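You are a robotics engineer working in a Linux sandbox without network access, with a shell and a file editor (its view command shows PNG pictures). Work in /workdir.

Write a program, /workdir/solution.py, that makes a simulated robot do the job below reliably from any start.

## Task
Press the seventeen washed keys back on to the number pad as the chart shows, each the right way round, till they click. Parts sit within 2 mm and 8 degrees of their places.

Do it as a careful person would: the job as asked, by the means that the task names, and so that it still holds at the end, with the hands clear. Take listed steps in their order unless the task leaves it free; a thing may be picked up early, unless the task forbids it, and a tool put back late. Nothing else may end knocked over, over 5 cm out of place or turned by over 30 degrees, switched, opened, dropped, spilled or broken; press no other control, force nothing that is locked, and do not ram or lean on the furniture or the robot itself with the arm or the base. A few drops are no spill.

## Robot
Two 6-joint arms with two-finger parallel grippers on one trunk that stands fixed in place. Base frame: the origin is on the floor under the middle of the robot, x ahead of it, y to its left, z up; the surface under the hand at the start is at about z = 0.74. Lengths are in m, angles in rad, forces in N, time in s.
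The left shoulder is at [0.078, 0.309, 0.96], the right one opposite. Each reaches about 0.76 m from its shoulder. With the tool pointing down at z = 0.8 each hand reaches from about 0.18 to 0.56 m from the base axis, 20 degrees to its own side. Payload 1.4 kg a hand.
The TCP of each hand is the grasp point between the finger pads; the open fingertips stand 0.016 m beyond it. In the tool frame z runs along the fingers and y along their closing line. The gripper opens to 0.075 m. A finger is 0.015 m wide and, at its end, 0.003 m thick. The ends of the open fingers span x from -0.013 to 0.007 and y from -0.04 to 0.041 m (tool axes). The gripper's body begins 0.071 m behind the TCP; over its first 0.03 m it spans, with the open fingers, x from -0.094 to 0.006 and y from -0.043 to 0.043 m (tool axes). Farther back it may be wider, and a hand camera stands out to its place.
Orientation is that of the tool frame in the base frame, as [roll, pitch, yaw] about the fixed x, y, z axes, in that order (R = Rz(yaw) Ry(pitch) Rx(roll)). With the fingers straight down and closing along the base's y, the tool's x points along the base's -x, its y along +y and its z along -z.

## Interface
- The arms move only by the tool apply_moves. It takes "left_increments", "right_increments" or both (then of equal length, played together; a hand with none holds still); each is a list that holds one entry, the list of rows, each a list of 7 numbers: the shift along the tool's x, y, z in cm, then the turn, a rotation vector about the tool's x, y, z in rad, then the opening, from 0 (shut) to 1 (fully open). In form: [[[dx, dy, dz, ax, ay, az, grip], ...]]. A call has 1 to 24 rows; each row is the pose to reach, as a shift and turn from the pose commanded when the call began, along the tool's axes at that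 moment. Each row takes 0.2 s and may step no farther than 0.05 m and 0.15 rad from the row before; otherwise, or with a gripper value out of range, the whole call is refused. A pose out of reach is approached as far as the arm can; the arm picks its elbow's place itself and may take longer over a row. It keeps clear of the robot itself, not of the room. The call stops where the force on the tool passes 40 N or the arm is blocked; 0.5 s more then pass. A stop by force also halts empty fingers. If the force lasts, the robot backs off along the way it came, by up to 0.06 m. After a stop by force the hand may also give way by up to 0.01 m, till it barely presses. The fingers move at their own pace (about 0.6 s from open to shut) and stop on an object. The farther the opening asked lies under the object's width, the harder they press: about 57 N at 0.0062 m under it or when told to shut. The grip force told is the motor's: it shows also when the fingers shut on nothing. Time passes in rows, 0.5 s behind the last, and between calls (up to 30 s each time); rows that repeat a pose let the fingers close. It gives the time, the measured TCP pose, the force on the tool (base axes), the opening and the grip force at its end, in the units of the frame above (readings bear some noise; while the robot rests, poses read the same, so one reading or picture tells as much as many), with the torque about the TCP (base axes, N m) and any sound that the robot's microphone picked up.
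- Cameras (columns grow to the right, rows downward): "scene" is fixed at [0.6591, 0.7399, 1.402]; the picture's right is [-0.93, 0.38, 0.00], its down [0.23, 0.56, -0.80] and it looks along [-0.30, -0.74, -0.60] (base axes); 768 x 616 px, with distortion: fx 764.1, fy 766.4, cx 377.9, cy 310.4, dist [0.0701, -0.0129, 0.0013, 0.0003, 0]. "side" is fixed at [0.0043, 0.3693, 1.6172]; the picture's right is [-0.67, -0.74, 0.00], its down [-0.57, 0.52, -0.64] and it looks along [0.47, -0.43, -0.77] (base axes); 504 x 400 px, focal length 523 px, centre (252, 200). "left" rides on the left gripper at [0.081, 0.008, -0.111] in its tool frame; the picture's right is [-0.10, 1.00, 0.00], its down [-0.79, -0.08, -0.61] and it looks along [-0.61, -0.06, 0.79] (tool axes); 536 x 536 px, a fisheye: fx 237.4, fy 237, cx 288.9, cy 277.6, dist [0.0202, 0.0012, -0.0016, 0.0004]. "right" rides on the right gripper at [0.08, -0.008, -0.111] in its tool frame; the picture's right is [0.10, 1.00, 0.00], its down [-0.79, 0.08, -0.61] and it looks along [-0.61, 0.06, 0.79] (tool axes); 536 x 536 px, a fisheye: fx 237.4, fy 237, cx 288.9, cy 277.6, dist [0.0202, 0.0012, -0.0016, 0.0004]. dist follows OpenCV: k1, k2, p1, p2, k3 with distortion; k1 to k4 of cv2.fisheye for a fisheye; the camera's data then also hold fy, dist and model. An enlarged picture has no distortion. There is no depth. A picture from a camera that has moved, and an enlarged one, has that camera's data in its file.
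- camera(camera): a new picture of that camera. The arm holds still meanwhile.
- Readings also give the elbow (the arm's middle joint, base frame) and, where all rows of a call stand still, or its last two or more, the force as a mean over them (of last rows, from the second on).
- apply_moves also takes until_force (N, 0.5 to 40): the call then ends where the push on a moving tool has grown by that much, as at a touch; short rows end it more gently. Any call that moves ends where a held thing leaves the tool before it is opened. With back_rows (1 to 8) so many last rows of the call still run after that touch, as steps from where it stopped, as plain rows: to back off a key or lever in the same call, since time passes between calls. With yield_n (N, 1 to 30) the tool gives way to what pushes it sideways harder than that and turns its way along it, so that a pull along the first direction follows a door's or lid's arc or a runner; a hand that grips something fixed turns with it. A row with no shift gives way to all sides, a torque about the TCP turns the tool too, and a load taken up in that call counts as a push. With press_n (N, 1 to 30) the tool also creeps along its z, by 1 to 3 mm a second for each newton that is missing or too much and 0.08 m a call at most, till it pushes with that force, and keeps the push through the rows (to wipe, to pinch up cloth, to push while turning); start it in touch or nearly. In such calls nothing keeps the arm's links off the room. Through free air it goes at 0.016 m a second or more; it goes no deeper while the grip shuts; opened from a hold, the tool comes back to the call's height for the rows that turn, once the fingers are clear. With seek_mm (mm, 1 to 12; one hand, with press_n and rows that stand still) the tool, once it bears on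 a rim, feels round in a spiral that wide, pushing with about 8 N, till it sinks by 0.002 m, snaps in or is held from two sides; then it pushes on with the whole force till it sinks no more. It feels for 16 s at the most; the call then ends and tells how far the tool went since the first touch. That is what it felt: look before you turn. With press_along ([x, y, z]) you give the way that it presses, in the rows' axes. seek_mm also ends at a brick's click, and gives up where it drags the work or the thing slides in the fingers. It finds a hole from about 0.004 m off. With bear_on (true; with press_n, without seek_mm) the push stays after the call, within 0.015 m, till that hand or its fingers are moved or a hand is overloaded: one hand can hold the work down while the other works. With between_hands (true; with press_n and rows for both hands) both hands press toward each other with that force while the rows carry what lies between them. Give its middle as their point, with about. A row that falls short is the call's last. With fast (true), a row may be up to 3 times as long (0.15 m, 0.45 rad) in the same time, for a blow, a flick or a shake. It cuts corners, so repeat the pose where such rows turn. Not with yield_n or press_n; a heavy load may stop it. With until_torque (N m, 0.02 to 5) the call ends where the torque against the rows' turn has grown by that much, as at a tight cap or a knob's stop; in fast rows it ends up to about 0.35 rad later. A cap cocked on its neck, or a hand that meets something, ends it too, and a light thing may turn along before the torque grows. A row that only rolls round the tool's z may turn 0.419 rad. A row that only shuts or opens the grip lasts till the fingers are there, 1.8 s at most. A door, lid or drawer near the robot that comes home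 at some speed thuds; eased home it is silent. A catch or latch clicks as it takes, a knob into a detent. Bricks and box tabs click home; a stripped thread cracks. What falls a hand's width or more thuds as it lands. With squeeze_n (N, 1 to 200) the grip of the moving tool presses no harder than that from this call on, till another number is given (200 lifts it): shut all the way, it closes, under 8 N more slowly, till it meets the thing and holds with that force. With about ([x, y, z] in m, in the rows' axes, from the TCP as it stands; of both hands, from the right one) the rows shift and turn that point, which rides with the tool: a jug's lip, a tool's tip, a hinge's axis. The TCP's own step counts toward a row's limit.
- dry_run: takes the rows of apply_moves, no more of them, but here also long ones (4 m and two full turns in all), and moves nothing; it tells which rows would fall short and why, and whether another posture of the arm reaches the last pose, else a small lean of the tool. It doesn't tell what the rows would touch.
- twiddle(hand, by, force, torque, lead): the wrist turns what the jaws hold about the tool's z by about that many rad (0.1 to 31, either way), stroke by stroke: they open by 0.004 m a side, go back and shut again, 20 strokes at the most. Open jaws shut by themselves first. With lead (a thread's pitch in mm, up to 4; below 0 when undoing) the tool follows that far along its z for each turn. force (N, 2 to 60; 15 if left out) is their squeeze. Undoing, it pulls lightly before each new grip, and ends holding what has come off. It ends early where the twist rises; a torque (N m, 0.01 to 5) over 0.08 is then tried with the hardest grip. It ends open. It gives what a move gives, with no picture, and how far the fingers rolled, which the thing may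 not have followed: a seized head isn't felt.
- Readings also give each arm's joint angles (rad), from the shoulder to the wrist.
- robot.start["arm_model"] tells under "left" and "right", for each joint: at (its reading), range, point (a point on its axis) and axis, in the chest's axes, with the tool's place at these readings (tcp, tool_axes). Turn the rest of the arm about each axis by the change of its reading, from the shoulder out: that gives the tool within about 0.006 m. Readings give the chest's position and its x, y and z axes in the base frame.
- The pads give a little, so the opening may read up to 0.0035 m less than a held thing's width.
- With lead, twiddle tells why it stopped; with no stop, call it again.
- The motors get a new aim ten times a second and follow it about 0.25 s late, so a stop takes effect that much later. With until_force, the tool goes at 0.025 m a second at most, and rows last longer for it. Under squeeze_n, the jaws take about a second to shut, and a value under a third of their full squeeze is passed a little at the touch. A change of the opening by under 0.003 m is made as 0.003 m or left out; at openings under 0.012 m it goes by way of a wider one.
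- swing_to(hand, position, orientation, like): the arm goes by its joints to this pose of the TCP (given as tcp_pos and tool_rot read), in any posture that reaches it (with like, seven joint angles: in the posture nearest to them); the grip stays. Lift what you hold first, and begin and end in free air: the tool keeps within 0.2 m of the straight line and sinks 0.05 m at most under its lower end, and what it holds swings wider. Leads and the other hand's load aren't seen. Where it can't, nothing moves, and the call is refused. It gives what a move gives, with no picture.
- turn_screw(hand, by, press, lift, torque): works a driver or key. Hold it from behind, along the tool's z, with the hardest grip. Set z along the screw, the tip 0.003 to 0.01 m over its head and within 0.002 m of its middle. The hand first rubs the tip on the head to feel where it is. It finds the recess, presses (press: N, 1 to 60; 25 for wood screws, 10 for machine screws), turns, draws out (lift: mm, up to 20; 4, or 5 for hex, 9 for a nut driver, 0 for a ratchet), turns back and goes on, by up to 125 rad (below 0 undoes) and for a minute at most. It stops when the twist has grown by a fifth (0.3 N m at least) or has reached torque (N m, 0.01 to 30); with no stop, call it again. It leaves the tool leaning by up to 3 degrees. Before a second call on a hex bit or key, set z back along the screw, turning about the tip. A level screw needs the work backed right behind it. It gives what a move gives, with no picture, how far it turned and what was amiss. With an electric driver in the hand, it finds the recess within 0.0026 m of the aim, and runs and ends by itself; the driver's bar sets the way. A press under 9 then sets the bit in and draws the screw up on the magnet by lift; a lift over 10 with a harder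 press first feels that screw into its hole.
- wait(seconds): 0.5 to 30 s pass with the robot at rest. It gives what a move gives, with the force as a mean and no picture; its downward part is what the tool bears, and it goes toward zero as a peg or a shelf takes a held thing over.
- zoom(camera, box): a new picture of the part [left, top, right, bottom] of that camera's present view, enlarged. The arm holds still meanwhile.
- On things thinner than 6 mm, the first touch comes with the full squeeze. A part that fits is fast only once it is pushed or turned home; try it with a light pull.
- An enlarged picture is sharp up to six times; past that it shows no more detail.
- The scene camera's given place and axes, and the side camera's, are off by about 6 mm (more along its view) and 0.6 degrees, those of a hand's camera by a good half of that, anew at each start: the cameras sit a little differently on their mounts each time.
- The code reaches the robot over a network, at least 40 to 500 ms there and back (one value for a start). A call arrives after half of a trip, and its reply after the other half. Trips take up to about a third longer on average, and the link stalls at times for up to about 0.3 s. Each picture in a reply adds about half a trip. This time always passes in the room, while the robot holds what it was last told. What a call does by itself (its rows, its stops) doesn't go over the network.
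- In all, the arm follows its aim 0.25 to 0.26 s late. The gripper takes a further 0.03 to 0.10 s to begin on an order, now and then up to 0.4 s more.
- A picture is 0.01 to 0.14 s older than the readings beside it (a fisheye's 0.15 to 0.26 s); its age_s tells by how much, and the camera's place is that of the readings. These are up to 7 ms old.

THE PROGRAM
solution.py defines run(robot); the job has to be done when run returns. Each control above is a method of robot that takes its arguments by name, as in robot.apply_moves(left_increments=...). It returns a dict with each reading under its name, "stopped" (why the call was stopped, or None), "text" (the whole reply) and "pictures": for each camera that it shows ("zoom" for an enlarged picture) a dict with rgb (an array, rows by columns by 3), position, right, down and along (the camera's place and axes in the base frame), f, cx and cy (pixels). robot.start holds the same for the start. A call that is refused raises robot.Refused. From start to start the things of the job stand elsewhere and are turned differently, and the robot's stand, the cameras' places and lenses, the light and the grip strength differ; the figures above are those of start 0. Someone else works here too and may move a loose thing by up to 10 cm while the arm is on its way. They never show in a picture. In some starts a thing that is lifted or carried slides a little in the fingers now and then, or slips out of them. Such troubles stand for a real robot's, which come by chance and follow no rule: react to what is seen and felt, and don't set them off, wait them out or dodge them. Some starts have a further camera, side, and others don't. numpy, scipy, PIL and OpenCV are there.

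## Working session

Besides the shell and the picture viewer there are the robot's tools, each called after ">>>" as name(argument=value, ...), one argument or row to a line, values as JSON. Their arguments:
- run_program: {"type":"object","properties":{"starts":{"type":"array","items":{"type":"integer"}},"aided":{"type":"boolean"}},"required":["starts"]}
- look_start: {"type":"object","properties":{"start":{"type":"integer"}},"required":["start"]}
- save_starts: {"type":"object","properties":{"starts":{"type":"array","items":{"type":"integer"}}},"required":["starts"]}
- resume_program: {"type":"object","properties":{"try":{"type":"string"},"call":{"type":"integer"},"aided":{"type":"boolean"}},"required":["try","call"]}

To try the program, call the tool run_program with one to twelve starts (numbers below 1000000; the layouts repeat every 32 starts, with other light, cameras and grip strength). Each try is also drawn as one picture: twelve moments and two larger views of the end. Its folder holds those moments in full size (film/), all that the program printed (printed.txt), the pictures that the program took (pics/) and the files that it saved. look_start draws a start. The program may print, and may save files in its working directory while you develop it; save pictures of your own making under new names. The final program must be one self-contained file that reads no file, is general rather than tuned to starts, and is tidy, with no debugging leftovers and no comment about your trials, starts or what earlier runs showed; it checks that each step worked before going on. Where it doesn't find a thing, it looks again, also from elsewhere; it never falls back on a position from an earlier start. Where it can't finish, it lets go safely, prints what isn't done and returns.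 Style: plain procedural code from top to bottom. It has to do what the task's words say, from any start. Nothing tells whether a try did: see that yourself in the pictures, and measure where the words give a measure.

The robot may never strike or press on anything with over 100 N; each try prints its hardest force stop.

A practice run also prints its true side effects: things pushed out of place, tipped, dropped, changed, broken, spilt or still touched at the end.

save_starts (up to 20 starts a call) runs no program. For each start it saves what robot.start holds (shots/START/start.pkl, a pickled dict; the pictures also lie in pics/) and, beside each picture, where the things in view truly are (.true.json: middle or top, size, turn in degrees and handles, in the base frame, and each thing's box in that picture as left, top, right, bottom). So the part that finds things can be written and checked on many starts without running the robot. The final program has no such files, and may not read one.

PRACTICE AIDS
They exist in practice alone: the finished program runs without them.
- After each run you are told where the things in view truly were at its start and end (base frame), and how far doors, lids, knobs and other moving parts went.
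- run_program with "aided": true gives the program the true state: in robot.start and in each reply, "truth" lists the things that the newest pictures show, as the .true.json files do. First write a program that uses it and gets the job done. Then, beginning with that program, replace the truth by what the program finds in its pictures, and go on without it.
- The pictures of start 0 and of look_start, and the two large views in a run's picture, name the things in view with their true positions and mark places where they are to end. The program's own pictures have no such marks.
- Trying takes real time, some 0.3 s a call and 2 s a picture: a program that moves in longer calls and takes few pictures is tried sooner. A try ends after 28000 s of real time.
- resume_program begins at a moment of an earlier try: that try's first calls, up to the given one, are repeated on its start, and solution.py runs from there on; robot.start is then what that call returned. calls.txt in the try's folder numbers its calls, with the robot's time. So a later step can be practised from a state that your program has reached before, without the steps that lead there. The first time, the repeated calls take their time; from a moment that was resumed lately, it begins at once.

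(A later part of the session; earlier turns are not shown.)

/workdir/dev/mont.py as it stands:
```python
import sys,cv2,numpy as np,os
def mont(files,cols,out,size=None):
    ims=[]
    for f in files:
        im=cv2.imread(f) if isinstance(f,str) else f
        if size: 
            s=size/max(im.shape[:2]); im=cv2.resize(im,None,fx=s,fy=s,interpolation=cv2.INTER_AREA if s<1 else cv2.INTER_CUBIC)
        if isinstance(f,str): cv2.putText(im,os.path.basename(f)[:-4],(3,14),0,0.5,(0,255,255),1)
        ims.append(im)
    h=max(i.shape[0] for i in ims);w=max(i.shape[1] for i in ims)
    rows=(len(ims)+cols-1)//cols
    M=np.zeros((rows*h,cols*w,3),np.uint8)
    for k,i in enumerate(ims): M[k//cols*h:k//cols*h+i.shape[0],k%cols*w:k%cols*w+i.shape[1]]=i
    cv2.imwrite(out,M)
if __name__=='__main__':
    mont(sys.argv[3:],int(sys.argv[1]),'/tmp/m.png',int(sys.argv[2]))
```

```bash
cd /workdir && cat src/50_plan.py src/60_search.py src/70_handle.py
```

```text
# ---------------------------------------------------------------- choosing grips and ways

CRUISE_Z = BENCH_Z + 0.085
# Height of the fingertips over the bench: in a grip that fits between the keys on the pad, and in a firm one.
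SHALLOW, DEEP = 9 * MM, 3.5 * MM
SEATING_LEANS = np.array([15, 20, 25, 30, 35, 40, 43]) * DEG
ALL_LEANS = np.array([-32, -15, 5, 20, 32, 44]) * DEG
# Outermost points of the gripper's body and of its camera, in the tool frame.
HAND_POINTS = np.array([(x, y, z) for x, wide, z in [(-94, 43, -71), (6, 43, -71), (75, 22, -92), (100, 22, -108)]
                        for y in (-wide, wide)]) * MM
# The greatest strain at which a key is taken straight to its seat.
EASY = 3.2
MAP_STEP = 0.005
MAP_CELLS = np.stack(np.meshgrid(np.arange(0.1, 0.9, MAP_STEP), np.arange(-0.7, 0.7, MAP_STEP), BENCH_Z), -1)[:, :, 0]


def over_pad(job, points, margin):
    return np.all(np.abs(placed(inverse(job["pad"]), points)[..., :2]) < PAD_BOX[:2] + margin, axis=-1)


def on_map(image, points):
    return sample(image, (points - MAP_CELLS[0, 0])[:, :2] / MAP_STEP)


def heights_under(job, points, name):
    """How high things stand under these points, but for the named key.

    Where no bare bench has been seen, something is taken to rise steeply, except on the robot's own side.
    """
    heights = 1.5 * on_map(job["unseen"], points) * (points[:, 0] > 0.3)
    heights[over_pad(job, points, 25 * MM)] = 5 * MM
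    heights[over_pad(job, points, 3 * MM)] = PAD_BOX[2]
    for other, pose in job["loose"].items():
        if other != name:
            outline = cv2.convexHull(body_of(other, pose)[:, :2].astype(np.float32))
            for index in np.flatnonzero(np.linalg.norm(points - middle_of(pose), axis=1) < 0.03):
                if cv2.pointPolygonTest(outline, points[index, :2].tolist(), True) > -3 * MM:
                    heights[index] = max(heights[index], 17 * MM)
    return BENCH_Z + heights


def width_in_grip(name, grip):
    return np.ptp(key_corners(size_of(name)) @ grip[:3, 1])


def strain(arm, tool):
    """How awkward this pose of the tool is; an arm near full stretch is unsteady."""
    angles = joints_for(arm, tool, margin=0.1)
    if angles is None:
        return np.inf
    lean = np.arcsin(-tool[2, 0])
    return 12 * max(1.35 - angles[2], 0) ** 2 + 10 * (lean - 20 * DEG) ** 2


def strain_on_bench(job, arm, name, pose, grip):
    """The strain of holding the key at `pose`; endless if the hand has no room there, more if the view is barred."""
    tool = pose @ grip
    low, high = np.array(finger_pieces(width_in_grip(name, grip) + 10 * MM))[::2].reshape(2, 2, 4, 3).swapaxes(0, 1)
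    fingers = np.linspace(low, high, 5).reshape(-1, 3)
    hand = placed(tool, np.vstack([fingers, HAND_POINTS]))
    if np.any(heights_under(job, hand, name) > np.maximum(hand[:, 2], BENCH_Z + 6 * MM)):
        return np.inf
    sight = np.linspace(middle_of(pose), placed(tool, arm["mount"][:3, 3]), 20)
    barred = np.max(heights_under(job, sight, name) - sight[:, 2])
    return strain(arm, tool) + max(barred, 0) / (3 * MM)


def grip_on(name, pose, heading, lean, height):
    """The tool's pose in the frame of a key on the bench, with the fingers' lowest corner at `height`."""
    axes = tool_axes(heading, lean)
    ends = np.array([(x, 0, FINGER_SECTIONS[0][0]) for x in FINGER_SECTIONS[0][1:3]]) * MM @ axes.T
    tip = np.append(np.average(ends, axis=0, weights=[1, 9 if height == SHALLOW else 1])[:2], ends[:, 2].min())
    return inverse(pose) @ frame(axes, spot_under(name, pose) + UP * height - tip)


def headings_for(pose):
    """The headings in which the fingers close on two opposite sides of a key on the bench."""
    level = [axis for axis in pose[:3, :2].T if abs(axis[2]) < 0.4]
    return [np.arctan2(axis[1], axis[0]) + side * np.pi / 2 for axis in level for side in (-1, 1)]


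def seating_plan(job, name, pose):
    """The easiest way to take the key from `pose` straight to its seat: strain, arm, grip and the seat's turn."""
    plans = [(np.inf, None, None, None)]
    quarters = range(0, 4, SAME_AFTER.get(name, 4)) if stands(pose) else []
    for arm, quarter, lean in itertools.product(job["arms"], quarters, SEATING_LEANS):
        grip = grip_on(name, pose, yaw_of(pose) + (quarter + 1) * np.pi / 2, lean, SHALLOW)
        seat = seat_of(job, name) @ frame(rotation(UP * -quarter * np.pi / 2))
        known = (name, arm["hand"], lean)
        if known not in job["seat strain"]:
            job["seat strain"][known] = strain(arm, seat @ grip)
        plans.append((job["seat strain"][known], arm, grip, seat))
    least = min(plan[0] for plan in plans)
    plans = [(2 * (cost - least) + strain_on_bench(job, arm, name, pose, grip), arm, grip, seat)
             for cost, arm, grip, seat in plans if cost < least + 1]
    return min(plans, key=lambda plan: plan[0], default=(np.inf, None, None, None))


def free_spots(job, name, middles):
    """Bare places to set a key down, a few near each of these points."""
    cells = MAP_CELLS[::4, ::4].reshape(-1, 3)
    bare = on_map(cv2.dilate(job["unseen"], np.ones((15, 15))), cells) == 0
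    bare &= ~over_pad(job, cells, 35 * MM)
    for other, pose in job["loose"].items():
        bare &= (np.linalg.norm(cells - pose[:3, 3], axis=1) > 0.055) | (other == name)
    cells = cells[bare]
    nearest = [np.linalg.norm(cells[:, :2] - middle, axis=1).argsort() for middle in middles]
    return [cell for order in nearest for cell in cells[order[:12:4]]]


def firm_grips(job, name, pose):
    """All ways to take a firm hold of a key on the bench: strain, arm and grip."""
    takes = []
    for arm, heading, lean in itertools.product(job["arms"], headings_for(pose), ALL_LEANS):
        grip = grip_on(name, pose, heading, lean, DEEP)
        takes.append((strain_on_bench(job, arm, name, pose, grip), arm, grip))
    return sorted((take for take in takes if take[0] < np.inf), key=lambda take: take[0])


def relay_plan(job, name, takes):
    """A way to set a standing key down where it is easy to seat from: arm, grip and the key's new pose, or None."""
    best, plan = np.inf, None
    spots = free_spots(job, name, [(0.36, y) for y in (0, 0.1, -0.1, 0.22, -0.22)])
    for turn in np.array([0, 30, -30, 60, -60, 90, -90, 130, -130]) * DEG:
        for spot in spots:
            goal = frame(rotation(UP * (yaw_of(job["pad"]) + turn)), spot)
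            onward = seating_plan(job, name, goal)[0]
            onward = 2 * onward if onward < EASY else 40 + 20 * abs(turn) + 50 * abs(spot[1])
            for cost, arm, grip in takes:
                if onward + cost < best:
                    total = onward + cost + strain_on_bench(job, arm, name, goal, grip)
                    if total < best:
                        best, plan = total, (arm, grip, goal)
        if best < 20 and turn <= 0:
            break
    dbg("  relay cost %.1f" % best)
    return plan


def work_left(arm, pose):
    """A measure of what it will take to stand a key up that is let go at `pose`."""
    if stands(pose):
        return 10 * tilt_of(pose)
    outward = rotation(UP * bearing(arm, pose[:3, 3]))[:, 0]
    return 70 + 30 * pose[:3, 2] @ outward + 60 * abs(tilt_of(pose) - FALLEN_TILTS[0, 0])


def righting_plan(job, name, takes):
    """A way to turn a fallen key up, or on toward that, by the hand's lean: arm, grip and new pose, or None."""
    plans = []
    for arm in job["arms"]:
        middles = [arm["foot"][:2] + [x, y] for x, y in [(0.25, 0), (0.2, 0.15), (0.2, -0.15), (0.38, 0)]]
        for spot, swing, lean in itertools.product(free_spots(job, name, middles), (0, 0.8, -0.8, 1.6, -1.6), ALL_LEANS):
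            axes = tool_axes(bearing(arm, spot) + swing, lean)
            for cost, _, grip in (take for take in takes if take[1] is arm):
                goal = resting(size_of(name), axes @ grip[:3, :3].T, spot)
                plans.append((cost + work_left(arm, goal) + abs(swing), arm, grip, goal))
    for _, arm, grip, goal in sorted(plans, key=lambda plan: plan[0]):
        if strain_on_bench(job, arm, name, goal, grip) < 12:
            return arm, grip, goal
    return None


def travel(job, arm, goal, gap=None):
    """Bring the tool to `goal` over the top of the pad and the keys, and round what stands behind the pad."""
    for other in job["arms"]:
        if other is not arm and not other["parked"]:
            park(job, other)
    arm["parked"] = False
    return cruise(job, arm, goal, gap)


def cruise(job, arm, goal, gap):
    start, end = tool_now(arm), joints_for(arm, goal, margin=0.04)
    if end is None:
        return False
    if np.linalg.norm(twist_between(start, goal) * [1, 1, 0, 0.1, 0.1, 0.1]) < 0.015:
        return go(arm, goal, gap=gap)
    out, back = (shifted(pose, UP * max(CRUISE_Z - pose[2, 3], 0)) for pose in (start, goal))
    farthest = job["pad"][0, 3] + 0.07
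    near_out, near_back = (shifted(pose, [min(farthest - pose[0, 3], 0), 0, 0]) for pose in (out, back))
    halfway = frame(true_tool(arm, (joints_now(arm) + end) / 2)[0][:3, :3], (near_out + near_back)[:3, 3] / 2)
    way = [start, out, near_out] + [halfway] * int(abs(end - joints_now(arm))[5] > 1.5) + [near_back, back, goal]
    return go(arm, *(pose for last, pose in zip(way, way[1:]) if not np.allclose(last, pose)), gap=gap)


def park(job, arm):
    aside = np.array([0.25, np.sign(arm["foot"][1]) * 0.13, 0])
    arm["parked"] = cruise(job, arm, frame(tool_axes(0, 0), [*(arm["foot"] + aside)[:2], BENCH_Z + 0.22]), None)


def view_from(job, arm, point, distance, radius, swing=0.0):
    """Move the camera to face `point` clear of the fingers and take a picture of it, or None if it cannot."""
    heading = bearing(arm, point) + swing
    for lean in np.array([15, 25, 35, 45]) * DEG:
        axes = tool_axes(heading, lean)
        sight = rotation([0, -5 * DEG, 0]) @ (UP * distance)
        tool = frame(axes, point - axes @ (arm["mount"][:3, 3] + sight))
        safe = tool[0, 3] < job["pad"][0, 3] + 0.12 and tool[2, 3] > CRUISE_Z
        if safe and joints_for(arm, tool, margin=0.2) is not None and travel(job, arm, tool, FULL_GAP):
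            return look(arm, point, radius)
    return None


def nearer_arm(job, point):
    return min(job["arms"], key=lambda arm: np.linalg.norm(arm["foot"] - point))

# ---------------------------------------------------------------- finding the pad and the keys

def search_points(near, offset=0.0):
    """Points that cover the bench within the arms' reach, the nearest first."""
    points = np.array([(x, y + offset, BENCH_Z) for x in (0.31, 0.48, 0.65) for y in np.arange(-0.5, 0.51, 0.2)])
    return points[np.linalg.norm(points - near, axis=1).argsort()]


def find_pad(job):
    """Look for the bare stems. Returns the arm that saw them."""
    ahead = job["pad"][:3, 3]
    for point in [ahead, *search_points(ahead)]:
        arm = nearer_arm(job, point)
        view = view_from(job, arm, point, 0.33, 0.14)
        spots = [] if view is None else stem_spots(view)[0]
        if len(spots) >= 4:
            view = view_from(job, arm, point_under(view, np.median(spots, axis=0), BENCH_Z + STEM_Z), 0.22, 0.09)
            pad = None if view is None else read_pad(view)
            if pad is not None:
                job["pad"] = pad
                return arm
    return None


def calibrate(job, arm):
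    """Learn the arm's errors from several views of the pad. Tells whether it could."""
    middle = job["pad"][:3, 3] + UP * STEM_Z
    good = 0
    for distance, swing in [(0.26, 0), (0.18, 0.6), (0.18, -0.6), (0.22, 0), (0.3, 0.3), (0.3, -0.3)]:
        view = view_from(job, arm, middle, distance, 0.07 if good else 0.11, swing)
        seen = 0 if view is None else sight_pad(job, arm, view, 0.03 if good else 0.07)
        dbg("  cal", arm["hand"], NPIC[0], seen, arm["error"][OFFSET] / MM, arm["error"][BASE] / MM)
        good += seen >= 12
        if good == 3:
            return True
    return False


def centre_world(job, arm):
    """Move the pad's place by what the first sight of it was off, so that the arm's base is where it is told to be."""
    level = arm["error"][BASE] * [1, 1, 0, 0, 0, 1]
    foot = frame(origin=arm["foot"])
    job["pad"] = foot @ inverse(nudged(foot, level)) @ job["pad"]
    arm["error"][BASE] -= level


def find_fingertips(job, arm):
    """Learn how the camera sits on the hand, with the bench as the fingers' background."""
    views = []
    for heading in np.array([0, 20, -20, 35, -35]) * DEG:
        axes = tool_axes(heading, 0)
        if travel(job, arm, frame(axes, [*(arm["foot"] - 0.27 * axes[:, 0])[:2], CRUISE_Z]), FULL_GAP):
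            views.append(look_at_fingers(arm))
            if len(views) > 1 and sight_fingertips(arm, views):
                dbg("  mount", arm["hand"], NPIC[0], arm["error"][MOUNT] / MM)
                return True
    return False


def map_bench(job, view, things):
    """Note where the view shows bare bench, and how far each other place lies from any such."""
    bench = ((things == 0) & (view["space"] > 2)).astype(np.uint8)
    job["bench"] |= sample(bench, pixels_of(view, MAP_CELLS))
    roomy = cv2.morphologyEx(job["bench"], cv2.MORPH_OPEN, np.ones((2, 2)))
    without_keys = cv2.morphologyEx(roomy, cv2.MORPH_CLOSE, np.ones((9, 9)))
    job["unseen"] = cv2.distanceTransform(1 - without_keys, cv2.DIST_L2, 3) * MAP_STEP


def survey(job, point, swing, fallen):
    """Look at the bench round `point` and read every key there that is not known yet, or may be the `fallen` one."""
    arm = nearer_arm(job, point)
    view = view_from(job, arm, point, 0.31, 0.135, swing)
    if view is None:
        return
    things = not_bench(view)
    map_bench(job, view, things)
    holder = placed(job["pad"], np.array(list(itertools.product([-1, 1], [-1, 1], [0, 0.5]))) * PAD_BOX)
    spots, areas = spots_in(view, things > hide(view, [holder])["hidden"], BENCH_Z + KEY_HEIGHT / 2)
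    keep("survey", view, spots=spots, areas=areas)
    for centre in point_under(view, spots[(areas > 150) & (areas < 1600)], BENCH_Z + KEY_HEIGHT / 2):
        if all(np.linalg.norm(middle_of(pose) - centre) > 14 * MM for pose in job["loose"].values()):
            close_up = look(arm, centre, 0.03)
            name, pose = read_key(close_up, centre) or (fallen, None)
            if pose is None and fallen and fallen not in job["loose"]:
                pose = read_fallen_key(close_up, centre, size_of(fallen))
            if pose is not None and not (name in job["seated"] and over_pad(job, pose[:3, 3], 0.03)):
                note_key(job, name, pose)


def note_key(job, name, pose):
    job["loose"][name] = frame(rotation(UP * yaw_of(pose)), pose[:3, 3]) if stands(pose) else pose
    job["seated"].discard(name)
    job["clicked"].discard(name)


def search(job, names, near):
    """Survey the bench, outward from `near` and then from other sides, until these keys are found."""
    views = [(near * [1, 1, 0] + UP * BENCH_Z, 0.0)]
    for offset, swing in [(0.0, 0.0), (0.07, 0.5), (-0.07, -0.5)]:
        views += [(point, swing) for point in search_points(near, offset)]
    for point, swing in views:
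        missing = [name for name in names if name not in job["loose"]]
        if not missing:
            break
        survey(job, point, swing, missing[0] if len(missing) == 1 else None)


# ---------------------------------------------------------------- handling keys

SQUEEZE = 10


def keys_in_front(job, view, name, pose):
    """Bodies of the other keys that are nearer to the camera than this one."""
    poses = {other: seat_of(job, other) for other in job["seated"]} | job["loose"]
    eye = view["camera"][:3, 3]
    return [body_of(other, place) for other, place in poses.items()
            if other != name and np.linalg.norm(place[:3, 3] - eye) < np.linalg.norm(pose[:3, 3] - eye) - 5 * MM]


def poses_around(view, pose, reach):
    """`pose`, shifted across the line of sight in steps out to `reach`."""
    steps = np.linspace(-reach, reach, 2 * round(reach / (2 * MM)) + 1)
    return [shifted(pose, view["camera"][:3, :2] @ shift) for shift in itertools.product(steps, steps)]


def see_loose_key(job, arm, name, reach):
    """Bring the key's pose up to date from a new picture; a key that is no longer there is forgotten."""
    pose = job["loose"].pop(name)
    job["last seen"][name] = pose[:3, 3]
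    view = look(arm, middle_of(pose), 0.022 + reach)
    view = hide(view, keys_in_front(job, view, name, pose))
    found = track_key(view, name, [pose] if stands(pose) else poses_around(view, pose, reach), STANDING, reach)
    if found is not None:
        note_key(job, name, found)
    dbg("   see", name, NPIC[0], np.round(DUMP[-1]["quality"], 2).tolist(), found is None or tw(twist_between(pose, found)))
    return found is not None


def holds(arm):
    return arm["gap"] > 9 * MM


def held_pose(arm):
    return tool_now(arm) @ arm["held"]


def see_held_key(job, arm, name, view, spread=HELD):
    """Bring the key's pose in the hand up to date. Tells whether it was seen there."""
    pose, pinch = held_pose(arm), tool_now(arm) @ frame(origin=PINCH)
    view = hide(view, keys_in_front(job, view, name, pose))
    found = track_key(view, name, [pose], spread, 3 * MM)
    if found is None or np.abs(twist_between(pose, found) / spread).max() > 4:
        swung = [pinch @ frame(rotation([0, turn * DEG, 0])) @ inverse(pinch) @ pose for turn in range(-36, 37, 12)]
        found = track_key(view, name, [near for guess in swung for near in poses_around(view, guess, 2 * MM)], SLID, 4 * MM)
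        dbg("   (wide)")
    if found is not None:
        arm["held"] = inverse(tool_now(arm)) @ found
    dbg("   held", NPIC[0], np.round(DUMP[-1]["quality"], 2).tolist(), found is None or tw(twist_between(np.eye(4), inverse(pose) @ found)), arm["gap"], placed(inverse(arm["held"]), PINCH) / MM)
    return found is not None


def fit_to_seat(arm, grip):
    """Whether the key sits in the hand nearly as `grip` meant it to, so that it can be pressed without tipping."""
    actual = inverse(arm["held"])
    miss = placed(actual, PINCH) - placed(grip, PINCH)
    turn = np.linalg.norm(twist_between(grip, actual)[3:])
    return np.linalg.norm(miss[:2]) < 2.3 * MM and -1.3 * MM < miss[2] < 2 * MM and turn < 7 * DEG


def pick(job, arm, name, grip, tolerance):
    """Take the key with this grip and lift it. Tells whether it is in the hand."""
    if not travel(job, arm, shifted(job["loose"][name] @ grip, UP * 0.025), width_in_grip(name, grip) + 10 * MM):
        return False
    if not see_loose_key(job, arm, name, 14 * MM):
        return False
    tool = job["loose"][name] @ grip
    if not go(arm, shifted(tool, UP * 0.016), shifted(tool, UP * 1 * MM), stride=0.005):
        return False
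    for _ in range(4):
        if not see_loose_key(job, arm, name, 4 * MM):
            return False
        if trim(arm, PINCH, placed(job["loose"][name] @ grip, PINCH), tolerance) < 3 * tolerance:
            break
    arm["held"] = inverse(tool_now(arm)) @ job["loose"].pop(name)
    arm["held"][1, 3] = 0
    set_gap(arm, 0, squeeze_n=SQUEEZE)
    go(arm, shifted(tool_now(arm), UP * 0.02), stride=0.01)
    return holds(arm)


def inspect_grip(job, arm, name):
    return see_held_key(job, arm, name, look(arm, middle_of(held_pose(arm)), 0.027), SLID)


def put_down(job, arm, name, goal):
    """Set the held key down on the bench at `goal` and lift the hand off it."""
    tool = goal @ inverse(arm["held"])
    if travel(job, arm, shifted(tool, UP * 0.015)) and go(arm, shifted(tool, UP * 0.005), stride=0.004):
        lower(arm, arm["held"][:3, 3], goal[2, 3] + 1 * MM)
    job["last seen"][name] = held_pose(arm)[:3, 3]
    if holds(arm) and tilt_of(goal) < 5 * DEG:
        note_key(job, name, held_pose(arm))
    send(arm, [joints_now(arm) + lead_for(arm, 0)] * 3, arm["gap"] + 10 * MM)
    go(arm, shifted(tool_now(arm), UP * 0.02), stride=0.01)


def see_key_over_pad(job, arm, name, seat, reach=6 * MM):
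    """Look at the held key and the pad together. Returns the key's twist from its seat, or None if it can't tell."""
    pose = held_pose(arm)
    job["last seen"][name] = pose[:3, 3]
    if not holds(arm):
        return None
    inward = (job["pad"][:3, 3] - seat[:3, 3]) * [0.3, 0.3, 0]
    view = look(arm, (pose[:3, 3] + middle_of(seat)) / 2 + inward, 0.042)
    marks = sight_pad(job, arm, hide(view, [body_of(name, pose)]), reach)
    seen = see_held_key(job, arm, name, view)
    dbg("   over", NPIC[0], marks, tw(twist_between(np.eye(4), inverse(seat_of(job, name)) @ held_pose(arm) @ frame(seat[:3, :3].T @ job["pad"][:3, :3]))))
    return twist_between(seat, held_pose(arm)) if seen and marks >= 2 else None


def find_stem(job, arm, name, grip, seat):
    """Bring the held key down until the stem is in its socket. Tells whether it is."""
    for offset in np.array([0, 0, 1, -1, 2, -2]) * MM:
        target = seat[:3, 3] + job["pad"][:3, :3] @ [0, offset, STEM_TOP - SEAT_Z - 0.7 * MM]
        if not fit_to_seat(arm, grip):
            return False
        go(arm, shifted(seat @ inverse(arm["held"]), UP * 7.5 * MM), stride=0.003)
        for _ in range(4):
            if see_key_over_pad(job, arm, name, seat) is None or not fit_to_seat(arm, grip):
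                return False
            if trim(arm, arm["held"][:3, 3], target, 0.45 * MM, landing=True) < 1 * MM:
                break
        lower(arm, arm["held"][:3, 3], seat[2, 3] + 1 * MM)
        miss = see_key_over_pad(job, arm, name, seat)
        if clicked(arm) or miss is not None and miss[2] < 2.2 * MM and np.linalg.norm(miss[:2]) < 2 * MM:
            return True
        go(arm, shifted(tool_now(arm), UP * 0.01), stride=0.003)
    return False


def let_go_on_pad(arm):
    """Open the fingers just clear of the seated key, so that they don't wedge between its neighbours, and lift."""
    width = arm["gap"]
    for more in (3.2 * MM, 4 * MM):
        set_gap(arm, width + more)
        if arm["gap"] > width + 1.5 * MM:
            break
    dbg("   open", arm["gap"], arm["robot"].last[arm["hand"] + "_gripper_force"])
    go(arm, shifted(tool_now(arm), UP * 0.016), stride=0.004)


def see_seated_key(job, arm, name, reach=6 * MM):
    """The twist of the key from its seat if it is seen on its stem, else None."""
    seat = seat_of(job, name)
    view = look(arm, middle_of(seat) + (job["pad"][:3, 3] - seat[:3, 3]) * [0.3, 0.3, 0], 0.042)
    if sight_pad(job, arm, view, reach) < 2:
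        return None
    found = track_key(hide(view, keys_in_front(job, view, name, seat)), name, [seat], ON_STEM, 3 * MM)
    dbg("   seated", NPIC[0], np.round(DUMP[-1]["quality"], 2).tolist(), tw(twist_between(np.eye(4), inverse(seat) @ DUMP[-1]["pose"])))
    return None if found is None else twist_between(seat, found)


ON_STEM = np.array([1 * MM, 1 * MM, 2 * MM, 2 * DEG, 2 * DEG, 3 * DEG])


def press_home(job, arm, name):
    """Press a key that is on its stem with the shut fingertips. Tells whether it clicked."""
    seat = seat_of(job, name)
    top = placed(seat, UP * (KEY_HEIGHT + 1 * MM))
    axes = [tool_axes(yaw_of(seat) + np.pi / 2, lean) for lean in SEATING_LEANS]
    tool = min((frame(each, top - each @ PINCH) for each in axes), key=lambda tool: strain(arm, tool))
    if not travel(job, arm, shifted(tool, UP * 0.016), 0) or see_seated_key(job, arm, name, 10 * MM) is None:
        return False
    go(arm, shifted(tool, UP * 5 * MM), stride=0.003)
    trim(arm, PINCH, top, 0.8 * MM, landing=True)
    arm["heard"] = ""
    lower(arm, PINCH, top[2])
    bear_down(arm, PINCH, (16, 24, 32))
    go(arm, shifted(tool_now(arm), UP * 0.016), stride=0.004)
    return clicked(arm)


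def seat_key(job, arm, name, grip, seat):
    """Carry the held key to its seat and press it home. Tells whether it is on its stem."""
    arm["heard"] = ""
    arrived = travel(job, arm, shifted(seat @ inverse(arm["held"]), UP * 0.022))
    job["last seen"][name] = held_pose(arm)[:3, 3]
    if not arrived or see_key_over_pad(job, arm, name, seat, 12 * MM) is None:
        return False
    if not find_stem(job, arm, name, grip, seat):
        return False
    bear_down(arm, arm["held"][:3, 3], (14, 18))
    let_go_on_pad(arm)
    job["seated"].add(name)
    see_seated_key(job, arm, name)
    if clicked(arm) or press_home(job, arm, name):
        job["clicked"].add(name)
    return True


def set_aside(job, arm, name, grip):
    """Put a key that can't be seated from this grip back on the bench, or open the hand if it has lost it."""
    if not holds(arm):
        return
    go(arm, shifted(tool_now(arm), UP * 0.02 * over_pad(job, tool_now(arm)[:3, 3], 0.02)), stride=0.005)
    inspect_grip(job, arm, name)
    for held in (arm["held"], inverse(grip)):
        plan = relay_plan(job, name, [(0, arm, inverse(held))])
        if plan:
            arm["held"] = held
            put_down(job, arm, name, plan[2])
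            return


def advance_key(job, name):
    """Do the next step for one key: find it, stand it up, move it to a better place, or seat it."""
    if name not in job["loose"]:
        search(job, [name], job["last seen"].get(name, job["pad"][:3, 3]))
    if name not in job["loose"]:
        return False
    pose = job["loose"][name]
    cost, arm, grip, seat = seating_plan(job, name, pose)
    dbg("KEY", name, "cost %.1f" % cost, arm and (arm["hand"], round(np.arcsin(-grip[2, 0]) / DEG)), "t", job["arms"][0]["robot"].last["t"], "call", CALLS[0], middle_of(pose) / MM, "%.0f %.0f" % (yaw_of(pose) / DEG, tilt_of(pose) / DEG))
    if cost < EASY:
        if pick(job, arm, name, grip, 0.5 * MM):
            if not (inspect_grip(job, arm, name) and fit_to_seat(arm, grip) and seat_key(job, arm, name, grip, seat)):
                dbg("  SET ASIDE", name, arm["gap"])
                set_aside(job, arm, name, grip)
        return True
    plan = (relay_plan if stands(pose) else righting_plan)(job, name, firm_grips(job, name, pose))
    if plan:
        arm, grip, goal = plan
        dbg("  relay", arm["hand"], round(np.arcsin(-(pose @ grip)[2, 0]) / DEG), goal[:3, 3] / MM, "%.0f %.0f" % (yaw_of(goal) / DEG, tilt_of(goal) / DEG))
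        if pick(job, arm, name, grip, 1.2 * MM):
            inspect_grip(job, arm, name)
            put_down(job, arm, name, goal)
    return plan is not None


def run(robot):
    job = {
        "arms": [new_arm(robot, hand) for hand in ("right", "left")], "pad": frame(origin=[0.5, 0, BENCH_Z]),
        "bench": np.zeros(MAP_CELLS.shape[:2], np.uint8), "loose": {}, "last seen": {}, "seated": set(),
        "clicked": set(), "seat strain": {},
    }
    first = find_pad(job)
    if first is None or not calibrate(job, first):
        print("Not done: the number pad was not found.")
        return
    centre_world(job, first)
    second = next(arm for arm in job["arms"] if arm is not first)
    if not (find_fingertips(job, first) and calibrate(job, second) and find_fingertips(job, second)):
        print("Not done: the hands could not be calibrated.")
        return
    dbg("PAD", job["pad"][:3, 3] / MM, yaw_of(job["pad"]) / DEG)
    search(job, CHART, job["pad"][:3, 3])
    keep("map", None, bench=job["bench"].copy(), unseen=job["unseen"], loose=dict(job["loose"]))
    for name in CHART:
        for _ in range(8):
            if name in job["seated"] or not advance_key(job, name):
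                break
    view_from(job, nearer_arm(job, job["pad"][:3, 3]), job["pad"][:3, 3] + UP * 0.04, 0.2, 0.07)
    for arm in job["arms"]:
        park(job, arm)
    print("missing", [name for name in CHART if name not in job["clicked"]])
```

```bash
cd /workdir && cat dev/rec.py dev/build.sh dev/show.py dev/crop.py dev/ed.py; ls runs runs/022_start5 | head -80
```

```text
import pickle as _pickle
np.set_printoptions(precision=1, suppress=True, linewidth=200)
DUMP = []
_LOG = open('dbg.txt', 'w')
def dbg(*a): print(*a, file=_LOG, flush=True)
def tw(t): return np.r_[t[:3] / MM, t[3:] / DEG]
def keep(tag, view=None, **k):
    if view is not None:
        view = dict(view, rgb=None, space=None, hidden=np.packbits(view['hidden']), camera=view['camera'].copy(), n=NPIC[0])
    DUMP.append(dict(tag=tag, view=view, **k))
NPIC = [0]; CALLS = [0]; MAXCALLS = globals().get('MAXCALLS', 1300)
class Rec:
    def __init__(s, r): s.r = r; s.start = r.start; s.Refused = r.Refused
    def __getattr__(s, n):
        def f(**k):
            CALLS[0] += 1
            if CALLS[0] > MAXCALLS: raise SystemExit('call cap')
            out = getattr(s.r, n)(**k)
            if n in ('zoom', 'camera'): NPIC[0] += 1; DUMP.append(dict(tag='truth', view=None, n=NPIC[0], call=CALLS[0], truth=out.get('truth')))
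            else:
                s.last = out
                for key, v in out.items():
                    if key not in s.start and 'mean force' not in key and 'allow a turn' not in key and key not in ('truth', 'stops so far') and not key.startswith('stopped') and v != 'snap': dbg('   >>', key, v)
                if out['stopped']: dbg('   >> STOP', out['stopped'])
            return out
        return f
_send = send
SENDS = []
def send(arm, aims, gap=None, **o):
    import sys as _s
    a0, m0 = arm['aim'].copy(), arm['motors'].copy()
    r = _send(arm, aims, gap, **o)
    SENDS.append(dict(by=_s._getframe(1).f_code.co_name, hand=arm['hand'], a0=a0, m0=m0, aims=np.array(aims), m1=arm['motors'].copy(), lead=arm['lead'].copy(), tap=arm['tap'].copy(), call=CALLS[0], play=arm['error'][PLAY].copy(), t=r['t'], force=r[arm['hand'] + '_wrist_force']))
    return r
_run = run
def run(robot):
    try: _run(Rec(robot))
    finally: _pickle.dump(DUMP, open('log.pkl', 'wb')); _pickle.dump(SENDS, open('sends.pkl', 'wb'))
cd /workdir && cat src/*.py dev/rec.py $1 > solution.py && python -c "compile(open('/workdir/solution.py').read(),'s','exec')"
import sys,glob,pickle,json; sys.path.insert(0,'/workdir/dev')
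from mont import mont
exec(''.join(open(f).read() for f in sorted(glob.glob('/workdir/src/*.py'))))
np.set_printoptions(precision=1, suppress=True, linewidth=200)
def dbg(*a): print(*a)
def keep(*a,**k): pass
NPIC=[0]
def tw(t): return np.r_[t[:3] / MM, t[3:] / DEG]
def rundir(r): r=str(r).split('.'); return glob.glob('/workdir/runs/%03d_start%s'%(int(r[0]),r[1] if r[1:] else '*'))[0]
def picfile(r,n): return sorted((f for f in glob.glob(rundir(r)+'/pics/*.png') if '/000_' not in f[-16:]),key=lambda f:int(f.split('/')[-1].split('_')[0]))[n-1]
def log(r): return pickle.load(open(rundir(r)+'/log.pkl','rb'))
def getview(r,e):
    v=dict(e['view']); v['rgb']=cv2.GaussianBlur(cv2.imread(picfile(r,v['n']))[:,:,::-1].astype(np.float32),(0,0),0.7)
    v['hidden']=np.unpackbits(v['hidden']).reshape(v['rgb'].shape[:2]); v['camera']=v['camera'].copy(); v['space']=clear_space(v['hidden']); return v
def draw(r,n,L):
    im=cv2.imread(picfile(r,n)); im=(255*(im/max(im.max(),1))**0.75).astype(np.uint8)
    for e in L:
        if e['view'] is not None and e['view']['n']==n and e.get('pose') is not None:
            h=cv2.convexHull((pixels_of(e['view'],placed(e['pose'],key_corners(e.get('size') or size_of(e['name']))))*16).astype(np.int32)); cv2.polylines(im,[h],True,(255,0,255),1,cv2.LINE_AA,4)
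        if e['tag']=='pad' and e['view']['n']==n:
            for p in e['pixels']: cv2.circle(im,tuple(int(x) for x in p),5,(0,255,255),1)
    cv2.putText(im,str(n),(5,28),0,1,(0,255,255),2); return im
if __name__=='__main__':
    r=sys.argv[1]
    try: L=log(r)
    except Exception: L=[]
    mont([draw(r,int(n),L) for n in sys.argv[4:]],int(sys.argv[2]),'/tmp/m.png',int(sys.argv[3]))
import sys; sys.path.insert(0,'/workdir/dev')
from show import *
def crop(r,n,S=530,k=-1):
    e=[e for e in log(r) if e.get('pose') is not None and e['view']['n']==n][k]
    im=cv2.imread(picfile(r,n)).astype(np.float32)
    p=pixels_of(e['view'],placed(e['pose'],key_corners(e.get('size') or size_of(e['name']))))
    c=p.mean(0); h=int(np.ptp(p,axis=0).max()*0.62); x0,y0=int(c[0]-h),int(c[1]-h)
    crop=cv2.copyMakeBorder(im,300,300,300,300,0)[y0+300:y0+300+2*h,x0+300:x0+300+2*h]; s=S/(2*h)
    crop=np.clip(255*(crop/np.percentile(crop,97))**0.7,0,255).astype(np.uint8)
    crop=cv2.resize(crop,(S,S),interpolation=cv2.INTER_CUBIC)
    for q in outline_of(e['view'],e.get('size') or size_of(e['name']),e['pose'])[1]: cv2.circle(crop,tuple(np.round((q-[x0,y0]+.5)*s-.5).astype(int).tolist()),1,(255,0,255),-1)
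    cv2.putText(crop,'%s:%d'%(r,n),(5,25),0,.8,(0,255,255),2)
    return crop
if __name__=='__main__':
    mont([crop(a.split(':')[0],int(a.split(':')[1]),int(sys.argv[2])) for a in sys.argv[3:]],int(sys.argv[1]),'/tmp/m.png',int(sys.argv[2]))
def sub(p,old,new):
    p='/workdir/src/'+p; s=open(p).read(); assert s.count(old)==1,(p,old,s.count(old)); open(p,'w').write(s.replace(old,new))
def between(p,a,b,new):
    p='/workdir/src/'+p; s=open(p).read(); i=s.index(a); j=s.index(b,i) if b else len(s); open(p,'w').write(s[:i]+new+s[j:])
runs:
003_start2
004_start0
005_start0
006_start0
007_start0
008_start0
009_start0
010_start0
011_start0
012_start0
013_start0
014_start0
015_start0
016_start0
017_start0
018_start0
019_start0
020_start0
021_start1
021_start2
021_start3
021_start4
022_start10
022_start11
022_start12
022_start13
022_start14
022_start15
022_start16
022_start5
022_start6
022_start7
022_start8
022_start9

runs/022_start5:
calls.txt
dbg.txt
film
film.png
log.pkl
pics
printed.txt
sends.pkl
solution.py
```

```bash
cd /workdir && for s in 5 6 7 8 9 10 11 12 13 14 15 16; do echo "== $s"; grep -E "^KEY|SET ASIDE|relay [lr]|STOP|PAD" runs/022_start$s/dbg.txt | awk '{ if ($1=="KEY") printf "%s(%s) ", $2, $4; else if ($1=="SET") printf "ASIDE "; else if ($1=="relay") printf "relay "; else if ($1=="PAD") printf "%s\n", $0; else printf "STOP "; }'; echo; done
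```

```text
== 5
PAD [ 534.7 -129.5  740. ] -89.78365613457426
Num(0.7) /(7.5) relay /(0.3) x(0.5) -(6.6) relay -(0.3) 7(0.3) 8(inf) relay 8(inf) relay 8(inf) relay 8(0.3) 9(0.1) 4(0.6) 5(inf) relay 5(0.1) 6(0.1) +(inf) relay +(0.1) 1(0.6) 2(0.0) 3(4.6) relay 3(0.0) 0(1.4) Del(1.8) Enter(0.0) 
== 6
PAD [508.9 -35.1 740. ] -90.56678223214014
Num(0.7) /(3.0) STOP x(0.5) -(inf) relay -(0.3) 7(0.7) 8(2.2) ASIDE STOP 8(inf) 9(0.3) ASIDE 9(0.3) 4(inf) relay 4(0.3) 5(1.7) 6(0.2) +(inf) relay +(0.1) 1(0.1) 2(0.1) 3(0.1) 0(inf) relay 0(8.2) relay 0(inf) relay 0(inf) relay 0(inf) relay 0(inf) relay 0(inf) relay 0(inf) relay Del(1.3) Enter(0.0) 
== 7
PAD [490.9 -35.8 740. ] -90.8855623816927
Num(1.0) /(1.9) x(0.6) -(1.2) 7(0.8) 8(1.4) 9(0.3) 4(0.5) 5(0.8) 6(2.1) +(inf) relay +(0.1) 1(0.3) 2(inf) relay 2(0.1) 3(0.0) 0(0.4) Del(0.8) Enter(0.0) 
== 8
PAD [478.8 -34.2 740. ] -90.71939800519888
Num(1.3) /(1.2) x(2.6) ASIDE x(0.3) -(inf) relay -(0.3) 7(0.3) 7(0.3) 7(0.3) 7(0.3) 7(0.3) 7(0.3) 7(0.3) 7(0.3) 8(0.8) STOP 8(0.8) 9(0.3) 4(0.7) 5(0.5) 6(1.5) ASIDE 6(0.1) +(inf) relay +(0.1) 1(0.3) ASIDE 1(0.1) 2(inf) relay 2(0.1) 3(0.0) ASIDE 3(0.0) 0(0.1) Del(0.4) 
== 9
PAD [490.7 -71.3 740. ] -88.80271406014145
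Num(0.3) /(0.1) ASIDE /(0.1) x(2.2) -(inf) relay -(0.1) -(0.1) -(0.1) -(0.1) -(0.1) -(0.1) -(0.1) 7(0.1) 7(0.1) 7(0.1) 7(0.1) 7(0.1) 7(0.1) 7(0.1) STOP 7(0.1) ASIDE 8(0.1) ASIDE 8(0.1) 9(inf) relay 9(0.1) ASIDE 9(0.1) 4(0.1) 5(inf) relay 5(0.0) 6(0.0) ASIDE 6(0.0) +(inf) relay +(0.7) 1(0.0) ASIDE 1(0.0) 2(2.7) 
== 10
PAD [ 484.8 -130.7  740. ] -89.89053174013097
Num(0.1) /(1.2) x(0.5) -(7.1) relay -(7.1) relay -(7.1) relay -(7.1) relay -(7.1) relay -(7.1) relay -(7.1) relay -(7.1) relay 7(0.0) ASIDE 7(0.0) 8(inf) relay 8(0.0) 9(0.0) ASIDE 9(0.0) 4(inf) relay 4(0.0) ASIDE 4(0.0) 5(0.0) 6(1.4) +(10.1) relay +(0.0) 1(0.0) 2(0.0) 3(0.0) 0(4.1) relay 0(0.0) ASIDE 0(0.0) Del(0.0) Enter(0.0) ASIDE Enter(0.0) ASIDE Enter(0.0) ASIDE Enter(0.0) ASIDE Enter(0.0) ASIDE Enter(0.0) ASIDE Enter(0.0) ASIDE Enter(0.0) ASIDE 
== 11
PAD [490.5 -33.  740. ] -90.47740270345174
Num(0.8) ASIDE Num(0.6) /(0.3) x(2.7) -(inf) relay -(0.1) 7(0.3) 8(1.6) 9(1.4) 4(0.1) 5(0.9) 6(1.3) ASIDE 6(0.1) +(inf) relay +(0.0) 1(0.1) ASIDE STOP 1(inf) relay 1(0.1) 2(0.1) 3(0.0) ASIDE 3(0.0) ASIDE 3(0.0) ASIDE 3(0.0) ASIDE 3(0.0) ASIDE 3(0.0) ASIDE 3(0.0) ASIDE 3(0.0) ASIDE 0(0.0) Del(0.0) ASIDE Del(0.0) ASIDE Del(0.0) ASIDE Del(0.0) Enter(0.1) 
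== 12
PAD [551.2  74.7 740. ] -90.32899585578606
Num(inf) relay Num(0.7) /(0.8) x(1.2) STOP -(4.9) relay -(1.2) 7(3.5) relay 7(0.3) 8(0.7) 9(inf) relay 9(0.7) 4(inf) relay 4(inf) relay 4(inf) relay 4(inf) relay 4(inf) relay 4(inf) relay 4(inf) relay 4(inf) relay 5(0.3) 6(0.5) +(1.9) 1(inf) relay 1(0.1) 2(inf) relay 2(0.1) 3(inf) 0(inf) relay 0(0.1) Del(0.1) Enter(inf) relay Enter(0.3) 
== 13
PAD [482.4 -40.  740. ] -90.39354044562788
Num(1.0) /(1.7) x(0.3) -(inf) relay -(0.3) ASIDE -(0.3) ASIDE -(0.3) ASIDE -(0.3) ASIDE -(0.3) ASIDE -(0.3) 7(0.4) ASIDE 7(0.3) ASIDE 7(0.3) ASIDE 7(0.3) ASIDE 7(0.3) ASIDE 7(0.3) ASIDE 7(0.3) ASIDE 7(0.3) ASIDE 8(1.4) 9(2.6) 9(5.0) relay 9(0.3) 4(0.6) 5(inf) relay 5(0.7) 6(0.1) +(inf) relay +(0.1) 1(0.3) 2(0.1) ASIDE 2(0.1) 3(0.0) ASIDE 3(0.0) 
== 14
PAD [498.9 -31.9 740. ] -89.80308676118729
Num(0.6) /(0.4) x(inf) relay x(0.3) -(inf) relay -(inf) relay -(0.1) 7(0.3) 8(2.0) 9(0.1) 4(4.0) relay 4(0.1) 5(1.5) 6(2.4) +(inf) relay +(0.0) 1(0.1) 2(0.4) 3(0.0) 0(0.0) Del(0.0) ASIDE Del(0.0) ASIDE Del(0.0) ASIDE Del(0.0) ASIDE Del(0.0) ASIDE Del(0.0) ASIDE Del(0.0) ASIDE Del(0.0) ASIDE Enter(0.0) 
== 15
PAD [490.3 -41.7 740. ] -90.58230492925155
Num(0.7) /(2.6) x(0.3) x(0.3) -(inf) relay -(0.2) 7(0.3) 8(3.5) relay 8(0.3) 9(0.5) 4(0.3) 5(1.4) ASIDE 5(0.1) 6(0.1) ASIDE 6(0.1) +(inf) relay +(0.1) 1(0.1) 2(0.1) 3(0.0) ASIDE 3(0.0) 0(0.0) Del(1.0) Enter(0.0) 
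== 16
PAD [498.5  72.7 740. ] -89.12778331324652
Num(0.1) /(0.1) x(0.3) -(0.3) 7(inf) relay 7(0.0) 8(0.6) 9(inf) relay 9(0.1) 4(inf) relay 4(0.0) 5(0.0) 6(0.0) +(2.3) ASIDE +(0.1) ASIDE +(0.1) 1(inf) relay 1(0.0) ASIDE 1(0.0) 2(inf) relay 2(0.0) ASIDE 
```

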